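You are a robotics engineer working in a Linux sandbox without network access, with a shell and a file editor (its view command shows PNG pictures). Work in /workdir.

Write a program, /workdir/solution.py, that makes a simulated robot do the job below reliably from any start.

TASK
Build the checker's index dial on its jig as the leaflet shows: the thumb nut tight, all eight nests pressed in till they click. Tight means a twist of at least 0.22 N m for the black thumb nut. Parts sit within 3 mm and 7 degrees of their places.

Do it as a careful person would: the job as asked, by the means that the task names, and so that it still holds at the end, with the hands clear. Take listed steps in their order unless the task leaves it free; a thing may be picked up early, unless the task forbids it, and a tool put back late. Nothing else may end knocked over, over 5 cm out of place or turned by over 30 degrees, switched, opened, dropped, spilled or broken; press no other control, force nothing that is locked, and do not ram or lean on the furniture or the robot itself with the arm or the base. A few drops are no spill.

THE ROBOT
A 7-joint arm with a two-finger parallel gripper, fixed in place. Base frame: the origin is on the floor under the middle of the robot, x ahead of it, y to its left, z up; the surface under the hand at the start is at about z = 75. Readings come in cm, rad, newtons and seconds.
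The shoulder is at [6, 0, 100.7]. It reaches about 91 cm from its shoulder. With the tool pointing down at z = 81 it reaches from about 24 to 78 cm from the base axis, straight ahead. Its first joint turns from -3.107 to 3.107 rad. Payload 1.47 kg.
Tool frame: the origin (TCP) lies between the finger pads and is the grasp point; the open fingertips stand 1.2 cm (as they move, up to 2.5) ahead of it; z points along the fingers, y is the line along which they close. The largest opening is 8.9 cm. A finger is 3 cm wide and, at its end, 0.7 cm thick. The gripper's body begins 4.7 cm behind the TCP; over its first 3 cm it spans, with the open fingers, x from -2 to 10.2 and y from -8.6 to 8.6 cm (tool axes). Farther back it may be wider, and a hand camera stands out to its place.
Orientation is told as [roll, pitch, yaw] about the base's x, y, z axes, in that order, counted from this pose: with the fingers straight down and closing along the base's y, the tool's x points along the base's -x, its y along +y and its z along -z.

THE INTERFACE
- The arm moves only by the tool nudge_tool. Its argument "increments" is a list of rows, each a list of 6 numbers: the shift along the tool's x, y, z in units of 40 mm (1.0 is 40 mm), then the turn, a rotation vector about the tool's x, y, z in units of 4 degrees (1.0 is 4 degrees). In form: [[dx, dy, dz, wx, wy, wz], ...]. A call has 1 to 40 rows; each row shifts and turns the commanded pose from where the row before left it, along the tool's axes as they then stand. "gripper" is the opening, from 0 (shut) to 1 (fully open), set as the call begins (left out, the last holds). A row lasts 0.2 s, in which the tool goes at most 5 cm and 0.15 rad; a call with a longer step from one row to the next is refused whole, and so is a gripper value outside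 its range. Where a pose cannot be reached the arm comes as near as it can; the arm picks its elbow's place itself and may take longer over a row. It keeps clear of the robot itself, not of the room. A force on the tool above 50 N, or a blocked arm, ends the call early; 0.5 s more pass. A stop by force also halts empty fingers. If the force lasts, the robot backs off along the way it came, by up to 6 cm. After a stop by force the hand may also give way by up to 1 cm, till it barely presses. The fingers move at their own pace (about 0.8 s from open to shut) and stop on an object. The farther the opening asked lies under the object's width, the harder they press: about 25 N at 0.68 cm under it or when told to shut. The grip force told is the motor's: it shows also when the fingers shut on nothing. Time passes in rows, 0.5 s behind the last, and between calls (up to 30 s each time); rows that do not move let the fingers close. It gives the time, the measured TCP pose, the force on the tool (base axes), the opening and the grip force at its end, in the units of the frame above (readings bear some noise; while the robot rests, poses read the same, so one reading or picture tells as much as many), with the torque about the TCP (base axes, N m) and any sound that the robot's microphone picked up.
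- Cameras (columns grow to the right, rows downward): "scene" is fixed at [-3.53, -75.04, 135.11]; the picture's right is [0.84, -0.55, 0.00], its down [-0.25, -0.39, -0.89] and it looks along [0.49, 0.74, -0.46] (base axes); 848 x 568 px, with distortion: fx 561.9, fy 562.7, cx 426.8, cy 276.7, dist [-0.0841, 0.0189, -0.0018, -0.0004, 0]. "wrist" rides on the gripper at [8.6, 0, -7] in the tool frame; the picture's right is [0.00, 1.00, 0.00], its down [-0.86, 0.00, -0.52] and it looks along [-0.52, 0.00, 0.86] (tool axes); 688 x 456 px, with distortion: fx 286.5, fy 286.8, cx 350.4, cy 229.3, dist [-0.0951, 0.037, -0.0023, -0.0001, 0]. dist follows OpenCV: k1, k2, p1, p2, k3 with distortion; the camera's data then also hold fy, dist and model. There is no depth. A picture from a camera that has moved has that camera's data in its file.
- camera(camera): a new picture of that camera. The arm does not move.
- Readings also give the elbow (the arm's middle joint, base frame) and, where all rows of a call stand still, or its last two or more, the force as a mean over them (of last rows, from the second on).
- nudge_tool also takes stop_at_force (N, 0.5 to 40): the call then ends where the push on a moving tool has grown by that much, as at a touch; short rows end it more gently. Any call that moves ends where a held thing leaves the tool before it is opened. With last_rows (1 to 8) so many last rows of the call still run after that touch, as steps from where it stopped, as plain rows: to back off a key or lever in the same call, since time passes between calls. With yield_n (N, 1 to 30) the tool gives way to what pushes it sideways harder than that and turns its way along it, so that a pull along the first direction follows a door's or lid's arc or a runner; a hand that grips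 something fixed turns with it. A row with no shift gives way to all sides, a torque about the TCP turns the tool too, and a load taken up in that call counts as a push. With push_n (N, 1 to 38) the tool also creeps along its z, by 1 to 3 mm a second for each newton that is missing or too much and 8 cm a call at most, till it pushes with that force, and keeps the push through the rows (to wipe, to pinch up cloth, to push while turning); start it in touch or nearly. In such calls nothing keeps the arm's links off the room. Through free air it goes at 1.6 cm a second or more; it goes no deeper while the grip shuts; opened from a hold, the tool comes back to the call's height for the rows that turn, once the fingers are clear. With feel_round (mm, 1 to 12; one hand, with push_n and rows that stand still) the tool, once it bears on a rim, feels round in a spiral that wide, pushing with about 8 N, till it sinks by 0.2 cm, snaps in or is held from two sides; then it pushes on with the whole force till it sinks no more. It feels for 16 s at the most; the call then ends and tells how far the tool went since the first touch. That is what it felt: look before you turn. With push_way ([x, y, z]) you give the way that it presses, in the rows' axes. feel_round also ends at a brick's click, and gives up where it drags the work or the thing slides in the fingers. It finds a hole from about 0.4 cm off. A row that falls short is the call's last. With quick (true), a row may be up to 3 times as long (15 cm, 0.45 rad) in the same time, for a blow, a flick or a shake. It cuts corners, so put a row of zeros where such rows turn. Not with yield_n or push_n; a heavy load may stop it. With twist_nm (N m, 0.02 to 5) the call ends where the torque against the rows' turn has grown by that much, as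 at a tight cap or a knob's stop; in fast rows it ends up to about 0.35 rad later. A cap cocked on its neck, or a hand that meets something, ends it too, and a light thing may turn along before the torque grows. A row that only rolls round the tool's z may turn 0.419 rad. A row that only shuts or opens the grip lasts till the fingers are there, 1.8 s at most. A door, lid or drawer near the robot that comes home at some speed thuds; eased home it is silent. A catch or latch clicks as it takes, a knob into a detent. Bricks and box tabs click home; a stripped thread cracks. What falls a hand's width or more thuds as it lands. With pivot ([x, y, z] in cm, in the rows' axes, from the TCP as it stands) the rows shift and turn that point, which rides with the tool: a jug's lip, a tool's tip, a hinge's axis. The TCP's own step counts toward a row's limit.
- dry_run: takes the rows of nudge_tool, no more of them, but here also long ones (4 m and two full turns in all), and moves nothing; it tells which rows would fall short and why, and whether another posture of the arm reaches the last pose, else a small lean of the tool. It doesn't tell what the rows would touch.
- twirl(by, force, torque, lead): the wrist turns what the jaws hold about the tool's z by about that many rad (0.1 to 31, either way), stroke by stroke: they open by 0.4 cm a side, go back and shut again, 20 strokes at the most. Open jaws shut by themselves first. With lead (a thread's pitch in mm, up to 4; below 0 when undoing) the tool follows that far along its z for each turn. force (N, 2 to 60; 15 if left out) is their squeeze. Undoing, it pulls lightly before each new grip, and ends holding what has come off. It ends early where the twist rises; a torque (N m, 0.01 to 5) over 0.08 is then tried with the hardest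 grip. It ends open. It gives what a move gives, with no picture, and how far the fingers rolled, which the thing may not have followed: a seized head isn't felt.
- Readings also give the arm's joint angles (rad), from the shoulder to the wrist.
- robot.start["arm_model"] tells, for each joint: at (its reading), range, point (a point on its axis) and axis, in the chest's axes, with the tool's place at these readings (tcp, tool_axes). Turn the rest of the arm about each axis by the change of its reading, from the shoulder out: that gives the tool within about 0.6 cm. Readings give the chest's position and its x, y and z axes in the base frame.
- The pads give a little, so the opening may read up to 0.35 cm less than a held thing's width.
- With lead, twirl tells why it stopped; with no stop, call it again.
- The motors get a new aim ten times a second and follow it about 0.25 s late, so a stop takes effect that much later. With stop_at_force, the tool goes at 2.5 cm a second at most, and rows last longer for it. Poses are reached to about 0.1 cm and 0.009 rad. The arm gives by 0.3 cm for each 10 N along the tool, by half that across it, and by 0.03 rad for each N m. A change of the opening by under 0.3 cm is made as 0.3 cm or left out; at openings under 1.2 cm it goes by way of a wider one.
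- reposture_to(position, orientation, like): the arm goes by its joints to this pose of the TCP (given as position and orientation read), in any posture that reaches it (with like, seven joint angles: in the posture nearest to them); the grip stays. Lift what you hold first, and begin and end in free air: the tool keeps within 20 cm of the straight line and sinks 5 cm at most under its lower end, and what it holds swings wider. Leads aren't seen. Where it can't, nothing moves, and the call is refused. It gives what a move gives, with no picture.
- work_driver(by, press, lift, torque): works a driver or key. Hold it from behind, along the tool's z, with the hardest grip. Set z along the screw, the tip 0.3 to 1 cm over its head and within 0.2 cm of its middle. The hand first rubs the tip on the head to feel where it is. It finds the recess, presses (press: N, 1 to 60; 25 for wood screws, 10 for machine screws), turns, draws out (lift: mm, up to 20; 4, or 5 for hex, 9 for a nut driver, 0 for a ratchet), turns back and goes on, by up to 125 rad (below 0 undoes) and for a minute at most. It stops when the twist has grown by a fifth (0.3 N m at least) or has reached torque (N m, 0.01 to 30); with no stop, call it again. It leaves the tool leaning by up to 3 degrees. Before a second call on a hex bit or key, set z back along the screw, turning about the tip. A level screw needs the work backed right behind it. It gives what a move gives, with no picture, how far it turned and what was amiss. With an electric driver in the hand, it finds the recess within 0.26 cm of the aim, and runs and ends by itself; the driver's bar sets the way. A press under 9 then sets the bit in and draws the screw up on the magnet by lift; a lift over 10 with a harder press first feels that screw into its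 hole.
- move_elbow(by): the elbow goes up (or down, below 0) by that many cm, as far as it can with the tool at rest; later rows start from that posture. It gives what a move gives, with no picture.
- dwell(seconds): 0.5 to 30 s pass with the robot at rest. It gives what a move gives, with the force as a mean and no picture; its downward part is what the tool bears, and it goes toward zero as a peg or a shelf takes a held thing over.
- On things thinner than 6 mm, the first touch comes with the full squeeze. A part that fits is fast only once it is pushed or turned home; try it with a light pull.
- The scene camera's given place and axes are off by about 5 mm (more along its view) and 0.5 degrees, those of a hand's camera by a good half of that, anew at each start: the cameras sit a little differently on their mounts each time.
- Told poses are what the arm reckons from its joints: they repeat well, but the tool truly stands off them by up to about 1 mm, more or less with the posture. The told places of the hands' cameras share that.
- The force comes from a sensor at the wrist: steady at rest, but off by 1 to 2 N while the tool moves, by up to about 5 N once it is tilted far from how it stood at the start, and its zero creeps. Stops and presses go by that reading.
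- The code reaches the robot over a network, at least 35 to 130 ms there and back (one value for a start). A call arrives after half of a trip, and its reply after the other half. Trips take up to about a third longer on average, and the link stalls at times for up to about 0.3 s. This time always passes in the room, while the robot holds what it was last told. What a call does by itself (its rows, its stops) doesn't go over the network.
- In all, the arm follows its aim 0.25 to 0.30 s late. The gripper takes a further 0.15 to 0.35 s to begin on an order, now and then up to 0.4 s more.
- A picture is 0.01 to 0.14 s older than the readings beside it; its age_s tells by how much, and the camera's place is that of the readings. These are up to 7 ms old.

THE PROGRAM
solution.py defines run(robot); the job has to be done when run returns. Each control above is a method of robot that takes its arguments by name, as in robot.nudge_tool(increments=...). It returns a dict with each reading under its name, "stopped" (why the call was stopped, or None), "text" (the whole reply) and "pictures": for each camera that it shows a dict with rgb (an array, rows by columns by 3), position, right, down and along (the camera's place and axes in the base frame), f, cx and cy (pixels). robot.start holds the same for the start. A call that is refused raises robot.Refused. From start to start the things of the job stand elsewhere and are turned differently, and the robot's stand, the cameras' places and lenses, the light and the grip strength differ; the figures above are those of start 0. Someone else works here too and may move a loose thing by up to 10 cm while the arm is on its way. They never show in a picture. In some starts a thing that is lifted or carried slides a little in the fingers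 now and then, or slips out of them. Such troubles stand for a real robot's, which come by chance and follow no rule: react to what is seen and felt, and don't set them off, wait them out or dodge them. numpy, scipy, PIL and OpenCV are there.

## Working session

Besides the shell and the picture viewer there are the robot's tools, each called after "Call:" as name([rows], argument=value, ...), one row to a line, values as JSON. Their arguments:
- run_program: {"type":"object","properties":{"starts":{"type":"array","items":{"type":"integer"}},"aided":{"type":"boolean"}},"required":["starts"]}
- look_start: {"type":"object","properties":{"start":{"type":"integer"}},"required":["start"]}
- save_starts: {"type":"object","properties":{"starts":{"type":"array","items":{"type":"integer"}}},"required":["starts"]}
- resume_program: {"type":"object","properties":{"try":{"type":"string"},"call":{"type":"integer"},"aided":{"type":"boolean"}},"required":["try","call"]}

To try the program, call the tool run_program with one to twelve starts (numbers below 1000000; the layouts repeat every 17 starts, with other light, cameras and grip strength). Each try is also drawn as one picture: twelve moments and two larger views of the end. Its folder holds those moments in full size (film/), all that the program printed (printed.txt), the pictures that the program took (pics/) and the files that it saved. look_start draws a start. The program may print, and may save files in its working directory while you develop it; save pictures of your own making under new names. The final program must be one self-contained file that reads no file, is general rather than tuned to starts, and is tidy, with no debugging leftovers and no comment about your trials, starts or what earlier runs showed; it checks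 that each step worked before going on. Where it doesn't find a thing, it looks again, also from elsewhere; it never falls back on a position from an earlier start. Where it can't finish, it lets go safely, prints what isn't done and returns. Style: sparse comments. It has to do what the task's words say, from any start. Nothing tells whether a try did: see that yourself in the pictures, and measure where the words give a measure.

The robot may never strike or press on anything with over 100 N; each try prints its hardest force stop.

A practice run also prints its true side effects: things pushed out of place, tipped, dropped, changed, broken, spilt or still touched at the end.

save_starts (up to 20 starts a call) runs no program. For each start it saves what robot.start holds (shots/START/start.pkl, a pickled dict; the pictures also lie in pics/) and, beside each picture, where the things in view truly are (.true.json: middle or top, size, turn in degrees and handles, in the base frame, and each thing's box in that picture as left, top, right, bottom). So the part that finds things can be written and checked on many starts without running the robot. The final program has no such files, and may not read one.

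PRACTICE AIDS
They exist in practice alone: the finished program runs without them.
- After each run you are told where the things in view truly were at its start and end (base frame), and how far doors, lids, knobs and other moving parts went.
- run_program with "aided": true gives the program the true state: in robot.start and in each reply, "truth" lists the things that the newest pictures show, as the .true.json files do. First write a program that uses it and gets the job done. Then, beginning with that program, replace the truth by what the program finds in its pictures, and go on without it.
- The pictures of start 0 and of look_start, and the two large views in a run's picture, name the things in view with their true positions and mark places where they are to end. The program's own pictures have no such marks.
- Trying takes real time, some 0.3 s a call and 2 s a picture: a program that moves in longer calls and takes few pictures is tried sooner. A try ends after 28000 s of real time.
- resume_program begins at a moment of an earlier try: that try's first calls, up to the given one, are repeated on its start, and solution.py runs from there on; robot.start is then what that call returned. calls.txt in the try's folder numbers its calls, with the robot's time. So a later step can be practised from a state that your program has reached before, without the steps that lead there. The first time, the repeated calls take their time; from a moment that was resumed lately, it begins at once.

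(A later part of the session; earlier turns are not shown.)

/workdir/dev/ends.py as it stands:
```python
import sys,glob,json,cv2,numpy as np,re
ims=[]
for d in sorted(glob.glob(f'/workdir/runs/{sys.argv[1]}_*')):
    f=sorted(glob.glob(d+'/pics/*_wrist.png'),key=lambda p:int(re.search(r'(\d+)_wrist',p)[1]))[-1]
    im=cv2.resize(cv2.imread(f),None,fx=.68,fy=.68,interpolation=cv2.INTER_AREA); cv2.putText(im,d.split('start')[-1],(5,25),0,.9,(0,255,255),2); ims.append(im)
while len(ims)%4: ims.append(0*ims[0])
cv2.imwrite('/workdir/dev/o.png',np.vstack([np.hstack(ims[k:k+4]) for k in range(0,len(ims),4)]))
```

```bash
cd /workdir && python dev/ends.py 044 && sed -n 520,1100p solution.py
```

```text
    """The held part's pose and the fit's share. It may have slid down or turned between the fingers."""
    pads = tool_pose([*apply(believed, np.mean(kind.band) * UP), state_of(view.tool)[3], 0, 0])
    yaw = 0.01 * bool(kind.period)
    best = fit([view], kind, believed, (0.04, 0.06, 0.005, 0, 0.003, yaw), (6, 4, 3, 2), frame=pads)
    if best[1] > 0.7 and distance(best[0], believed) < 0.2:
        return best
    merit = best[1] - 0.5 * distance(best[0], believed)
    for z, pitch in product((0, -0.4, 0.4, 0.8, 1.2), (0, -0.2, 0.2)):
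        T, share = fit([view], kind, believed, (0.02, 0.05, 0.5, 0.005, 0.05, yaw), (7, 4, 3, 2), frame=pads,
                       start=np.array([0, 0, z, 0, pitch, 0]))
        change = inv(pads) @ T @ inv(believed) @ pads
        doubt = 0.5 * abs(change[0, 3]) + 0.05 * abs(change[2, 3]) + 0.3 * tilt_of(change)
        if share - doubt > merit:
            best, merit = (T, share), share - doubt
    return best


def has_colour(rgb, colour):
    red, green, blue = np.moveaxis(rgb, -1, 0)
    grey = (red < 1.4 * blue) & (red > 0.72 * green)
    return {'red': red > 1.5 * green, 'warm': (red > 1.25 * blue) & (red > 0.9 * green), 'blue': blue > 1.15 * green,
            'pale': grey & (green > 70), 'dark': grey & (green < 165)}[colour]


def coloured(views, kind, points, solids):
    """Which points of a grid have the kind's colour in the pictures that show them without glare, two at least."""
    samples = np.array([v.sample(v.project(points)) for v in views])
    matches = has_colour(samples, kind.colour)
    likely = matches.sum(0) > 1
    shown = np.array([v.sees(points[likely], solids) for v in views]) & (matches | (samples[..., 1] < 220))[:, likely]
    likely[likely] = (matches[:, likely] & shown).sum(0) > np.maximum(0.7 * shown.sum(0), 1)
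    return likely


def patches(points, reach):
    """The middles of the clusters among the points."""
    middles = []
    while len(points):
        counts = KDTree(points).query_ball_point(points, reach, return_length=True)
        if counts.max() < 3:
            break
        middles.append(points[norm(points - points[np.argmax(counts)], axis=1) < reach].mean(0))
        points = points[norm(points - middles[-1], axis=1) > reach + 0.7]
    return middles


def attitudes(kind):
    """Turns about the part's middle that point its axis every way it may come to rest."""
    steepest = 45 if kind is DIAL else 90 if kind in TWO_FACED else 180
    return [pose(yaw=heading, pitch=tilt) @ pose(*-kind.middle, yaw=spin)
            for tilt in rad(np.arange(0, steepest + 1, 15))
            for heading in np.linspace(0, 2 * np.pi, round(24 * np.sin(tilt)) or 1, endpoint=False)
            for spin in rad(np.arange(0, {GATE: 360, DIAL: 45}.get(kind, 1), 15))]


def nearest_views(views, target, solids):
    screens = [solid for solid in solids if solid.gap(target) > 0]
    return sorted((v for v in views if v.sees(target[None], screens)[0]), key=lambda v: norm(v.T[:3, 3] - target))[:4]


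def search_attitudes(views, kind, centre, spots):
    """Matches the part in every attitude, with its middle at the spots that go with it. Gives the best poses."""
    hits = []
    for turn in attitudes(kind) if views else ():
        middles = spots(turn)
        matches = [v.match(kind, pose(*centre) @ turn, middles[:, None] - centre) for v in views]
        scores = sum(found - 0.2 * length for found, length in matches)
        hits.append((scores.max(), pose(*middles[np.argmax(scores)]) @ turn))
    return [T for _, T in sorted(hits, key=lambda hit: -hit[0])[:6]]


def search_resting(views, kind, centre, solids):
    """Poses of a part that may rest on the solids anywhere round the centre."""
    span = kind.radius + 5.5
    ground = grounded(plane_grid(pose(*centre), (-span, span, -span, span), 2, 0.1), solids)
    places = plane_grid(pose(*centre), (-3, 3, -3, 3), 0, 0.2).reshape(-1, 1, 3)

    def spots(turn):
        rims = apply(turn, kind.rims[:, :3])
        column, row, _ = np.moveaxis(np.rint((places + rims - ground[0, 0]) / 0.1).astype(int), -1, 0)
        return np.c_[places[:, 0, :2], (ground[row, column, 2] - rims[:, 2]).max(1)]
    return search_attitudes(nearest_views(views, centre, solids), kind, centre, spots)


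def search_hanging(views, kind, centre, solids):
    """Poses of a part that may have caught on a pin or in a hole close to the centre."""
    spots = np.vstack([plane_grid(pose(*centre), (-1.5, 1.5, -1.5, 1.5), z, 0.25) for z in np.arange(-1, 1, 0.25)])
    return search_attitudes(nearest_views(views, centre + UP, solids), kind, centre, lambda _: spots.reshape(-1, 3))


def agreement(views, kind, T, solids):
    """How well the edges in the pictures bear out the part at that pose."""
    found, length = sum((np.hstack(v.match(kind, T, np.zeros((1, 1, 3)), solids)) for v in views), np.zeros(2))
    return found / (length + 30)


def fit_tumbled(views, kind, guesses, solids):
    """Fits a part that may lie in any way. Gives how well the pictures bear out the best pose, and that pose."""
    def refine(T):
        middle = apply(T, kind.middle)
        T, _ = fit(views, kind, T, (0.3, 0.3, 0.15, 0.15, 0.15, 0.15), (4, 3, 2), solids, pose(*middle),
                   edges=kind.all_edges)
        rims = apply(T, kind.rims[:, :3])
        sunk = (grounded(rims, solids) - rims)[:, 2].max()
        if kind is DOWEL and abs(sunk) < 0.45:
            T = raised(T, sunk)
        return agreement(views, kind, T, solids), T
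    views = nearest_views(views, apply(guesses[0], kind.middle + UP), solids) if guesses else []
    if len(views) < 2:
        return 0.0, None
    _, T = max(map(refine, guesses), key=lambda hit: hit[0])
    spins = rad(np.arange(0, 180, 15) if kind in (HUB, DIAL) else [0])
    merit, T = max((refine(T @ pose(yaw=spin)) for spin in spins), key=lambda hit: hit[0])
    body = Thing(kind, T).solids()
    face = np.vstack([solid.grown(-0.2).skin(0.4) for solid in body]) + 0.15 * UP
    face = face[np.min([solid.gap(face + 0.3 * UP) for solid in body], axis=0) > 0]
    return merit * (coloured(views, kind, face[None], []).mean() > 0.4), T
# ---------------------------------------------------------------- the arm

# A state of the hand is [x, y, z, yaw, lean, roll], with the yaw unwrapped as the wrist joint allows.

def tool_pose(states):
    states = np.asarray(states, float)
    T = np.zeros(states.shape[:-1] + (4, 4))
    T[..., :3, :3] = Rotation.from_euler('ZYX', states[..., 3:]).as_matrix() @ FINGERS_DOWN
    T[..., :3, 3], T[..., 3, 3] = states[..., :3], 1
    return T


def azimuth(points):
    return np.arctan2(points[..., 1] - SHOULDER[1], points[..., 0] - SHOULDER[0])


def state_of(T):
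    T = np.asarray(T)
    turn, side = T[..., :3, :3] @ FINGERS_DOWN, azimuth(T[..., :3, 3])
    yaw = side + (np.arctan2(turn[..., 1, 0], turn[..., 0, 0]) - side) % (2 * np.pi)
    lean, roll = -np.arcsin(np.clip(turn[..., 2, 0], -1, 1)), np.arctan2(turn[..., 2, 1], turn[..., 2, 2])
    return np.concatenate([T[..., :3, 3], np.stack([yaw, lean, roll], -1)], -1)


def near_robot(side, turn, radius, height):
    return np.r_[SHOULDER[:2] + radius * np.array([np.cos(side), np.sin(side)]), BENCH + height, side + turn, 0, 0]


def above(state, height):
    return state + [0, 0, height, 0, 0, 0]


def effort(a, b):
    return np.hypot(norm((a - b)[..., :3], axis=-1) / 20, norm((a - b)[..., 3:], axis=-1) / 0.7)


class Arm:
    """Keeps the measured state of the hand, and its aim, from which the robot counts each step."""

    def __init__(self, robot):
        self.robot = robot
        self.model = robot.start['arm_model']
        self.mounting = np.zeros(6), np.zeros(3)
        self.sounds = ''
        self.note(robot.start)
        self.aim = self.state.copy()
        self.view = View(robot.start['pictures']['wrist'], self.tool, self.gap)

    @property
    def lens(self):
        return apply(inv(self.view.tool), self.view.T[:3, 3])

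    def note(self, reply):
        position, (roll, lean, yaw) = np.array(reply['position']), reply['orientation']
        wrist = azimuth(position) + np.pi - reply['joint angles'][6]
        self.state = np.r_[position, wrist + wrap(yaw - wrist), lean, roll]
        self.tool = tool_pose(self.state)
        self.gap = reply['finger_gap']
        self.sounds += str(reply.get('heard') or '')
        self.reply = reply

    def call(self, control, **arguments):
        self.note(getattr(self.robot, control)(**arguments))

    def picture(self):
        self.view = View(self.robot.camera(camera='wrist')['pictures']['wrist'], self.tool, self.gap)
        self.view.mount(*self.mounting)
        return self.view

    def grip(self, opening):
        self.call('nudge_tool', increments=[[0] * 6], gripper=float(np.clip(opening / FULL_OPENING, 0, 1)))

    def move(self, goal, step=4.5, **options):
        """Goes straight to the goal. False if it was stopped or fell short."""
        way = goal - self.aim
        count = int(max(norm(way[:3]) / step, norm(way[3:]) / 0.14)) + 1
        states = np.linspace(self.aim, goal, count + 1)
        for first in range(0, count, 40):
            leg = states[first:first + 41]
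            T = tool_pose(leg)
            steps = inv(T[:-1]) @ T[1:]
            rows = np.c_[steps[:, :3, 3] / 4, Rotation.from_matrix(steps[:, :3, :3]).as_rotvec() / rad(4)]
            self.call('nudge_tool', increments=rows.tolist(), **options)
            short = self.state - leg[-1]
            if self.reply['stopped'] or norm(short[:3]) > 0.8 or norm(short[3:]) > 0.06:
                on_line = "row's line" in (self.reply['stopped'] or '')
                along = (self.state - leg[0])[:3] @ way[:3] / (way[:3] @ way[:3] + 1e-9)
                self.aim = leg[0] + along * way if on_line else self.state.copy()
                return False
            self.aim = leg[-1] + 0.4 * short
        return True

    def press(self, push, **options):
        down = (-UP @ self.tool[:3, :3]).tolist()
        self.call('nudge_tool', increments=[[0] * 6] * (3 if options else 15), push_n=push, push_way=down, **options)
        self.aim = self.state.copy()

    def screw(self, angle, push):
        self.call('nudge_tool', increments=[[0, 0, 0, 0, 0, 2]] * round(angle / rad(8)), push_n=push)
        self.aim = self.state.copy()

    def twirl(self, angle, torque):
        self.call('twirl', by=angle, force=15, torque=torque, lead=np.sign(angle) * THREAD_LEAD)
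        self.aim = self.state.copy()

    def glide(self, goal, step=4.5):
        """A long move in stages, between which the drifting elbow is brought back."""
        self.straighten()
        for state in np.linspace(self.aim, goal, int(effort(self.aim, goal)) + 2)[1:]:
            if not self.move(state, step):
                return False
            self.straighten()
        return True

    def straighten(self):
        """Brings the elbow into the arm's upright plane, in steps so small that the tool hardly stirs."""
        for _ in range(5):
            joints = np.array(self.reply['joint angles'])
            if abs(joints[2]) < 0.2:
                return
            third, marks = joints[2] - np.clip(joints[2], -0.35, 0.35), self.tool_marks(joints)
            like = least_squares(lambda q: np.r_[self.tool_marks(q) - marks, 20 * (q[2] - third)], joints).x
            if abs(like[6]) > WRIST_LIMIT:
                return
            try:
                self.call('reposture_to', position=self.aim[:3].tolist(), like=like.tolist(),
                          orientation=wrap(self.aim[:2:-1]).tolist())
            except self.robot.Refused:
                return

    def tool_marks(self, joints):
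        """Where three points that ride with the tool are at these joint angles."""
        model = self.model
        marks = model['tcp'] + 15 * np.array(model['tool_axes'])
        for point, axis, turn in list(zip(model['point'], model['axis'], joints - model['at']))[::-1]:
            marks = Rotation.from_rotvec(turn * np.array(axis)).apply(marks - point) + point
        return marks.ravel()


# ---------------------------------------------------------------- planning

FAR, MARGIN, HOVER, PLAY = 4.0, 1.5, 7.0, 1.2


def arm_shape(T):
    """The elbow, the wrist, and the directions of the forearm and of the link on from the wrist, for tool poses."""
    along = T[..., :3, 2]
    flange = T[..., :3, 3] - 24.7 * along
    forearm = (flange - SHOULDER) * [1, 1, 0]
    for _ in range(3):
        link = unit(forearm - along * dot(forearm, along))
        wrist = flange - 7.6 * link
        stretch, out = norm(wrist - SHOULDER, axis=-1, keepdims=True), unit(wrist - SHOULDER)
        up = unit(UP - out * out[..., 2:])
        ahead = np.clip((stretch ** 2 + 29.8 ** 2 - 35.1 ** 2) / (2 * stretch), -29.8, 29.8)
        rise = np.sqrt(29.8 ** 2 - ahead ** 2)
        slope = np.arctan2(rise, stretch - ahead) + 0.222
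        elbow, forearm = SHOULDER + ahead * out + rise * up, np.cos(slope) * out - np.sin(slope) * up
    return elbow, wrist, forearm, link


def reachable(states):
    T = tool_pose(states)
    _, wrist, forearm, link = arm_shape(T)
    stretch = norm(wrist - SHOULDER, axis=-1)
    bend = dot(forearm, T[..., :3, 2])[..., 0]
    bent = (bend < np.cos(rad(20))) & (bend > np.cos(rad(135)))
    unwound = (dot(link, T[..., :3, 0])[..., 0] > np.cos(rad(167))) & (abs(states[..., 3] - azimuth(wrist) - np.pi) < 3)
    return (stretch > 12.5) & (stretch < 62.8) & bent & unwound & (T[..., 2, 2] < -np.cos(rad(62)))


def gaps(states, points, solids):
    """The gap from each solid to the forearm and to points that ride with the tool, in each state."""
    T = tool_pose(states)
    cloud = points @ T[:, :3, :3].transpose(0, 2, 1) + T[:, None, :3, 3]
    forearm = np.linspace(*arm_shape(T)[:2], 8, axis=1)
    low, high = cloud.min(1), cloud.max(1)
    out = np.full((len(states), len(solids)), FAR)
    for k, solid in enumerate(solids):
        centre, extent = solid.T[:3, 3], np.abs(solid.T[:3, :3]) @ solid.half + FAR
        near = ((low < centre + extent) & (high > centre - extent)).all(1)
        if near.any():
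            out[near, k] = solid.gap(cloud[near][:, (cloud[near, :, 2] < centre[2] + extent[2]).any(0)]).min(1)
        if solid is not COLUMN and centre[2] + extent[2] > forearm[..., 2].min() - 9.5:
            out[:, k] = np.minimum(out[:, k], solid.gap(forearm).min(1) - 9.5)
    return np.minimum(out, FAR)


def waypoints(end, other):
    """Places that may lead from one end of a way towards the other: up, sideways and in towards the robot."""
    turns = [end[3] - azimuth(end), other[3] - azimuth(other)]
    radius = norm((end[:3] - SHOULDER)[:2])
    nodes = [above(end, lift) for lift in (5, 12)]
    nodes += [end + [9 * np.cos(a), 9 * np.sin(a), 2, 0, 0, 0] for a in azimuth(end) + rad([90, 135, 180, 225, 270])]
    sides = azimuth(end), (azimuth(end) + azimuth(other)) / 2
    return nodes + [near_robot(*node) for node in product(sides, turns, (radius, (radius + 32) / 2, 32), (19, 33))]


def route(start, goal, trail, points, solids):
    """The cheapest chain of straight moves from start to goal that keeps clear of the solids, or None."""
    def room(states):
        return gaps(states, points, solids).min(1)

    def free(i, j):
        states = np.linspace(nodes[i], nodes[j], int(14 * effort(nodes[i], nodes[j])) + 2)
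        margin = min(rooms[i] - 0.2, rooms[j] - 0.2, MARGIN)
        leaves_reach = (np.diff(reachable(states[:-1]).astype(int)) < 0).any()
        return not leaves_reach and room(states[::4]).min() > margin and room(states).min() > margin

    nodes = np.array(waypoints(start, goal) + waypoints(goal, start) + list(trail))
    nodes = np.vstack([start, goal, nodes[reachable(nodes) & (room(nodes) > MARGIN + 0.5)]])
    rooms = room(nodes)
    cost, known = effort(nodes[:, None], nodes[None]) + 0.6, set()
    for _ in range(600):
        total, before = dijkstra(cost, indices=0, return_predecessors=True)
        if np.isinf(total[1]):
            return None
        chain = [1]
        while chain[0]:
            chain.insert(0, before[chain[0]])
        for i, j in zip(chain, chain[1:]):
            if (i, j) not in known and not free(i, j):
                cost[i, j] = cost[j, i] = np.inf
                break
            known.add((i, j))
        else:
            return nodes[chain[1:]]


def span(kind, grasp):
    """The part's width between the fingers."""
    return kind.level if abs(grasp[2, 1]) > 0.7 else kind.width


def upright_grasps(kind, leans):
    """(cost, tool pose on the part) with the fingertips as low on it as they may be."""
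    for lean, offset in product(leans, kind.offsets):
        height = kind.band[0] + 1.5 * abs(np.sin(lean)) + offset * np.sin(lean)
        if height < kind.band[1] - 0.35:
            T = tool_pose([0, 0, height, 0, lean, 0]) @ pose(-offset, 0, -fingertip(kind.width))
            yield 14 * abs(lean) + abs(offset), T


def lying_grasps(thing):
    """(cost, tool pose on the part) for a part that has fallen over, with the fingers closing level across it."""
    kind = thing.kind
    spin = np.arctan2(thing.T[2, 1], thing.T[2, 0])
    across = (thing.T @ pose(yaw=spin - wrap(spin, np.pi / 2) * (kind is GATE)))[:3, 1]
    along = unit(np.cross(across, UP))
    floor = apply(thing.T, kind.rims[:, :3])[:, 2].min()
    heights = [np.mean(kind.band) + 0.3 * np.ptp(kind.band) * thing.T[2, 2]]
    if kind is DOWEL:
        heights = kind.level - 0.35, kind.level / 2, 0.35
    for height, lean, offset, depth in product(heights, rad([0, -30, 30, 40, 50]), (-1.3, -0.7, 0, 0.7, 1.3),
                                               (0.2, 0.5, 0.9)):
        level = pose(*apply(thing.T, height * UP))
        level[:3, :3] = np.c_[along, across, np.cross(along, across)]
        if level[2, 3] - 1.5 * abs(np.sin(lean)) - offset * np.sin(lean) - depth * np.cos(lean) > floor + 0.08:
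            for yaw in (0, np.pi):
                T = level @ tool_pose([0, 0, 0, yaw, lean, 0]) @ pose(-offset, 0, depth - fingertip(kind.width))
                yield 4 * (1 - min(depth, 1.5 - abs(offset))), inv(thing.T) @ T


def awkwardness(tools, opening, solids):
    """A cost for standing at each tool pose: high near solids and the wrist's limit, endless if impossible."""
    tools, states, points = np.asarray(tools), state_of(tools), hand_points(opening, 0.8)
    cost, possible = np.full(len(states), np.inf), reachable(states) & reachable(above(states, HOVER))
    heights = tools[possible, 2, :3] @ points.T + states[possible, 2:3] - BENCH
    possible[possible] = (heights > np.where(points[:, 2] < -3, 1.0, 0.03)).all(1)
    if possible.any():
        good = states[possible]
        gap = gaps(good, points, [solid.filled() for solid in solids])
        strain = 0.3 * ((good[:, 3] - azimuth(good)) / np.pi - 1) ** 6 + 2 * good[:, 4] ** 2 + 8 * np.abs(good[:, 5])
        cost[possible] = np.where(gap.min(1) > 0.05, 6 * np.exp(-gap / 0.4).sum(1) + strain, np.inf)
    return cost, states


def awkward_to_take(thing, tools, width, solids):
    """The same for taking the thing, with the fingers open round it and shut on it."""
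    cost, states = awkwardness(tools, width + PLAY, solids + thing.solids())
    if np.isfinite(cost).any():
        cost = np.maximum(cost, awkwardness(tools, width, solids)[0])
    return cost, states


def random_grasp(thing, random):
    """(cost, tool pose on the part) for a grasp that may be shallow, off-centre, askew or on the part's two ends."""
    kind = thing.kind
    low = 0 if kind is DOWEL and thing.lies else kind.band[0]
    height, yaw, offset, aside, depth = random.uniform((low + 0.3, 0, -1.3, -0.45, 0.2),
                                                       (kind.level - 0.3, 2 * np.pi, 1.3, 0.45, 1.0))
    lean, roll = random.normal(0, (0.35, 0.15)) * random.integers(2, size=2)
    grasp = inv(thing.T) @ tool_pose([0, 0, 0, yaw, lean, roll])
    closing, width = grasp[:3, 1], span(kind, grasp)
    by_ends = abs(closing[2]) > 0.7
    grasp[:3, 3] = kind.middle if by_ends else height * UP
    square = np.eye(3)[np.argmax(np.abs(closing))] if by_ends or kind is GATE else unit(closing * [1, 1, 0])
    x, _, z = np.abs(square @ grasp[:3, :3])
    skew, hold = np.hypot(x, z), min(1.5 - abs(offset) - x * width / 2, depth - z * width / 2)
    firm = hold > 0.15 and skew < (0.35 if kind is DOWEL else 0.12)
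    cost = 20 - 8 * hold + 4 * abs(aside) + 10 * skew + 3 * by_ends if firm else np.inf
    return cost, grasp @ pose(offset, aside, depth - fingertip(width))


def odd_grasps(thing, solids, random):
    """The best of many random grasps, for a part in a tight spot."""
    ways = []
    for _ in range(20):
        drawn = [random_grasp(thing, random) for _ in range(2000)]
        for width in thing.kind.width, thing.kind.level:
            group = [(base, grasp) for base, grasp in drawn if base < np.inf and span(thing.kind, grasp) == width]
            if group:
                costs, _ = awkward_to_take(thing, [thing.T @ grasp for _, grasp in group], width, solids)
                ways += [(cost + way[0], way) for cost, way in zip(costs, group) if cost < np.inf]
    return [way for _, way in sorted(ways, key=lambda way: way[0])[:20]]


def choose_grasp(thing, place, solids, grasps):
    """The best way to take the thing and set it at the place: (cost, tool state on it, its pose at the place)."""
    kind = thing.kind
    yaws = np.arange(0, 2 * np.pi, np.pi / 2 if kind is GATE else rad(15))
    turned = np.array([pose(yaw=yaw) for yaw in yaws])
    pairs = np.abs(wrap(yaws[:, None] - yaws, kind.period or 1e-6)) < 1e-3
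    lowest, best = raised(place, kind.drop * (tilt_of(place) < 0.1)), (np.inf, None, None)
    for base, grasp in grasps:
        if base > best[0]:
            continue
        width = span(kind, grasp)
        taking, from_states = awkward_to_take(thing, thing.T @ turned @ grasp, width, solids)
        if np.isinf(taking).all():
            continue
        setting, to_states = awkwardness(lowest @ turned @ grasp, width + PLAY, solids)
        cost = base + taking[:, None] + setting + 0.1 * np.abs(from_states[:, None, 3] - to_states[:, 3])
        i, j = np.unravel_index(np.argmin(np.where(pairs, cost, np.inf)), cost.shape)
        if pairs[i, j] and cost[i, j] < best[0]:
            best = cost[i, j], from_states[i], place @ pose(yaw=yaws[j] - yaws[i])
    return best


def choose_turn(thing, spots, solids):
    """The best way to set a fallen part more upright on a spot: (tool state on it, its new pose), or None."""
    kind, opening, ways = thing.kind, thing.kind.width + PLAY, []
    turned = np.array([pose(yaw=yaw) for yaw in np.arange(0, 2 * np.pi, np.pi / 2 if kind is GATE else rad(15))])
    for base, grasp in lying_grasps(thing):
        taking, states = awkward_to_take(thing, thing.T @ turned @ grasp, kind.width, solids)
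        grasp = turned[np.argmin(taking)] @ grasp
        for lean in rad(np.arange(-30, 51, 10)):
            tool = tool_pose([0, 0, 0, 0, lean, 0])
            foot = apply(tool @ inv(grasp), kind.rims[:, :3])[:, 2].min()
            fall = max(foot - apply(tool, hand_points(opening, 0.8))[:, 2].min() + 0.1, 0)
            tilt = tilt_of(tool @ inv(grasp))
            if tilt < tilt_of(thing.T) - rad(25):
                cost = base + taking.min() + 12 * max(tilt, rad(10)) + 6 * fall
                ways.append((cost, states[np.argmin(taking)], grasp, lean, BENCH - foot + fall))
    for cost, state, grasp, lean, height in sorted(ways, key=lambda way: way[0])[:40]:
        tools = tool_pose([[*spot[:2], height, yaw, lean, 0] for spot in spots for yaw in rad(np.arange(0, 360, 30))])
        setting, _ = awkwardness(tools, opening, solids)
        if cost + setting.min() < np.inf:
            return state, tools[np.argmin(setting + 0.005 * np.arange(len(tools)))] @ inv(grasp)
    return None


# ---------------------------------------------------------------- the station

BENCH_AREA = (-47, 51, -22, 30)


class Station:
    """Knows what stands where on the bench, and moves the hand clear of it."""

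    def __init__(self, arm):
        self.arm = arm
        self.random = np.random.default_rng(0)
        self.jig = None
        self.fixed, self.loose = [], []
        self.held = None            # its pose is counted from the tool
        self.first_views = []
        self.strays = []            # where fallen parts were thought to be
        self.trail = deque(maxlen=6)

    def solids(self, but=None):
        things = [thing for thing in self.fixed + self.loose if thing is not but]
        return [COLUMN, CHECKER.at(self.jig)] + [solid for thing in things for solid in thing.solids()]

    def screens(self):
        return [s for thing in self.fixed for s in thing.solids() if s.T[2, 3] + s.half[2] > BENCH + 9]

    def holding(self):
        return self.held is not None and self.arm.gap > span(self.held.kind, inv(self.held.T)) - 0.5

    def riding_points(self):
        load = [solid.skin(1.5) for solid in self.held.solids()] if self.held else []
        return np.vstack([hand_points(round(self.arm.gap, 1), 1.5), *load])

    def way_to(self, goal, margin=0.0):
        solids = [solid if solid is COLUMN else solid.grown(margin) for solid in self.solids()]
        solids.append(box(-100, 100, -100, 100, 0, BENCH + 3))
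        return route(self.arm.aim, goal, self.trail, self.riding_points(), solids)

    def follow(self, way):
        if way is None:
            raise Trouble('there is no clear way for the hand')
        for state in way:
            self.trail.append(self.arm.aim)
            if not self.arm.glide(state, 3.5 if self.held else 4.5):
                if self.held and not self.holding():
                    raise Trouble('the part slipped out of the fingers')
                back = self.trail[-1] - self.arm.aim
                self.arm.move(self.arm.aim + back / max(4 * effort(back, 0), 1), 2)
                raise Trouble('the hand was held up on its way')

    def travel(self, goal):
        self.follow(self.way_to(goal))

    def rest(self):
        side = azimuth(self.arm.aim)
        return near_robot(side, self.arm.aim[3] - side, 32, 33)

    def set_jaws(self, opening):
        """Changes the opening of the empty hand where there is room for that."""
        swept = np.vstack([hand_points(round(gap, 1), 1.5) for gap in np.linspace(self.arm.gap, opening, 5)])
        states = np.array([above(self.arm.aim, height) for height in (0, 3, 6, 12)] + [self.rest()])
        roomy = reachable(states) & (gaps(states, swept, self.solids()).min(1) > 1)
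        if abs(opening - self.arm.gap) > 0.3 and not roomy[0]:
            self.travel(states[np.argmax(roomy) or -1])
        self.arm.grip(opening)

    def look(self, target, reach, worth, margin=0.0):
        """Takes a picture of the target from the place whose view is worth the most, if there is one."""
        states = []
        for turn, lean, ahead, aside in product(rad(np.arange(20, 341, 40)), rad([0, -15, 15, 30]),
                                                (0.2, 0.5), (0, -0.5, 0.5)):
            state = np.r_[0, 0, 0, azimuth(target) + turn, lean, 0]
            ray = np.array([-ahead, aside, 1])
            state[:3] = target - apply(tool_pose(state), self.arm.lens + reach * ray / norm(ray))
            states.append(state)
        states = np.array(states)
        room = gaps(states, self.riding_points(), self.solids()).min(1)
        states = states[reachable(states) & (states[:, 2] > BENCH + 9) & (room > MARGIN + 0.5 + margin)]
        scores = np.array([worth(self.arm.view.moved(tool_pose(state))) for state in states])
        states, scores = states[scores > 0], scores[scores > 0]
        scores = scores / scores.max(initial=1e-9) - 0.04 * effort(states, self.arm.aim) - 0.2 * np.abs(states[:, 4])
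        for state in states[np.argsort(-scores)[:9:3]]:
            way = self.way_to(state, margin)
            if way is not None:
                self.follow(way)
                return self.arm.picture()
        return None

    def sweep(self, radius, height):
        """Pictures from an arc close to the robot, where nothing on the bench is in the way."""
        arm, views = self.arm, []
        sides = rad([-50, -10, 30, 70])[::1 if azimuth(arm.state) < rad(10) else -1]
        turn = rad(25 if arm.state[3] - azimuth(arm.state) < np.pi else 335)
        for side in (azimuth(arm.state), *sides):
            arm.glide(near_robot(side, turn, radius, height))
            if side in sides:
                views.append(arm.picture())
        return views

    def find_jig(self):
        """Finds the jig and what stands by it, and calibrates the camera on it. Gives the pictures taken."""
        views = []
        for radius, height in ((30, 35), (33, 43), (27, 29)):
```

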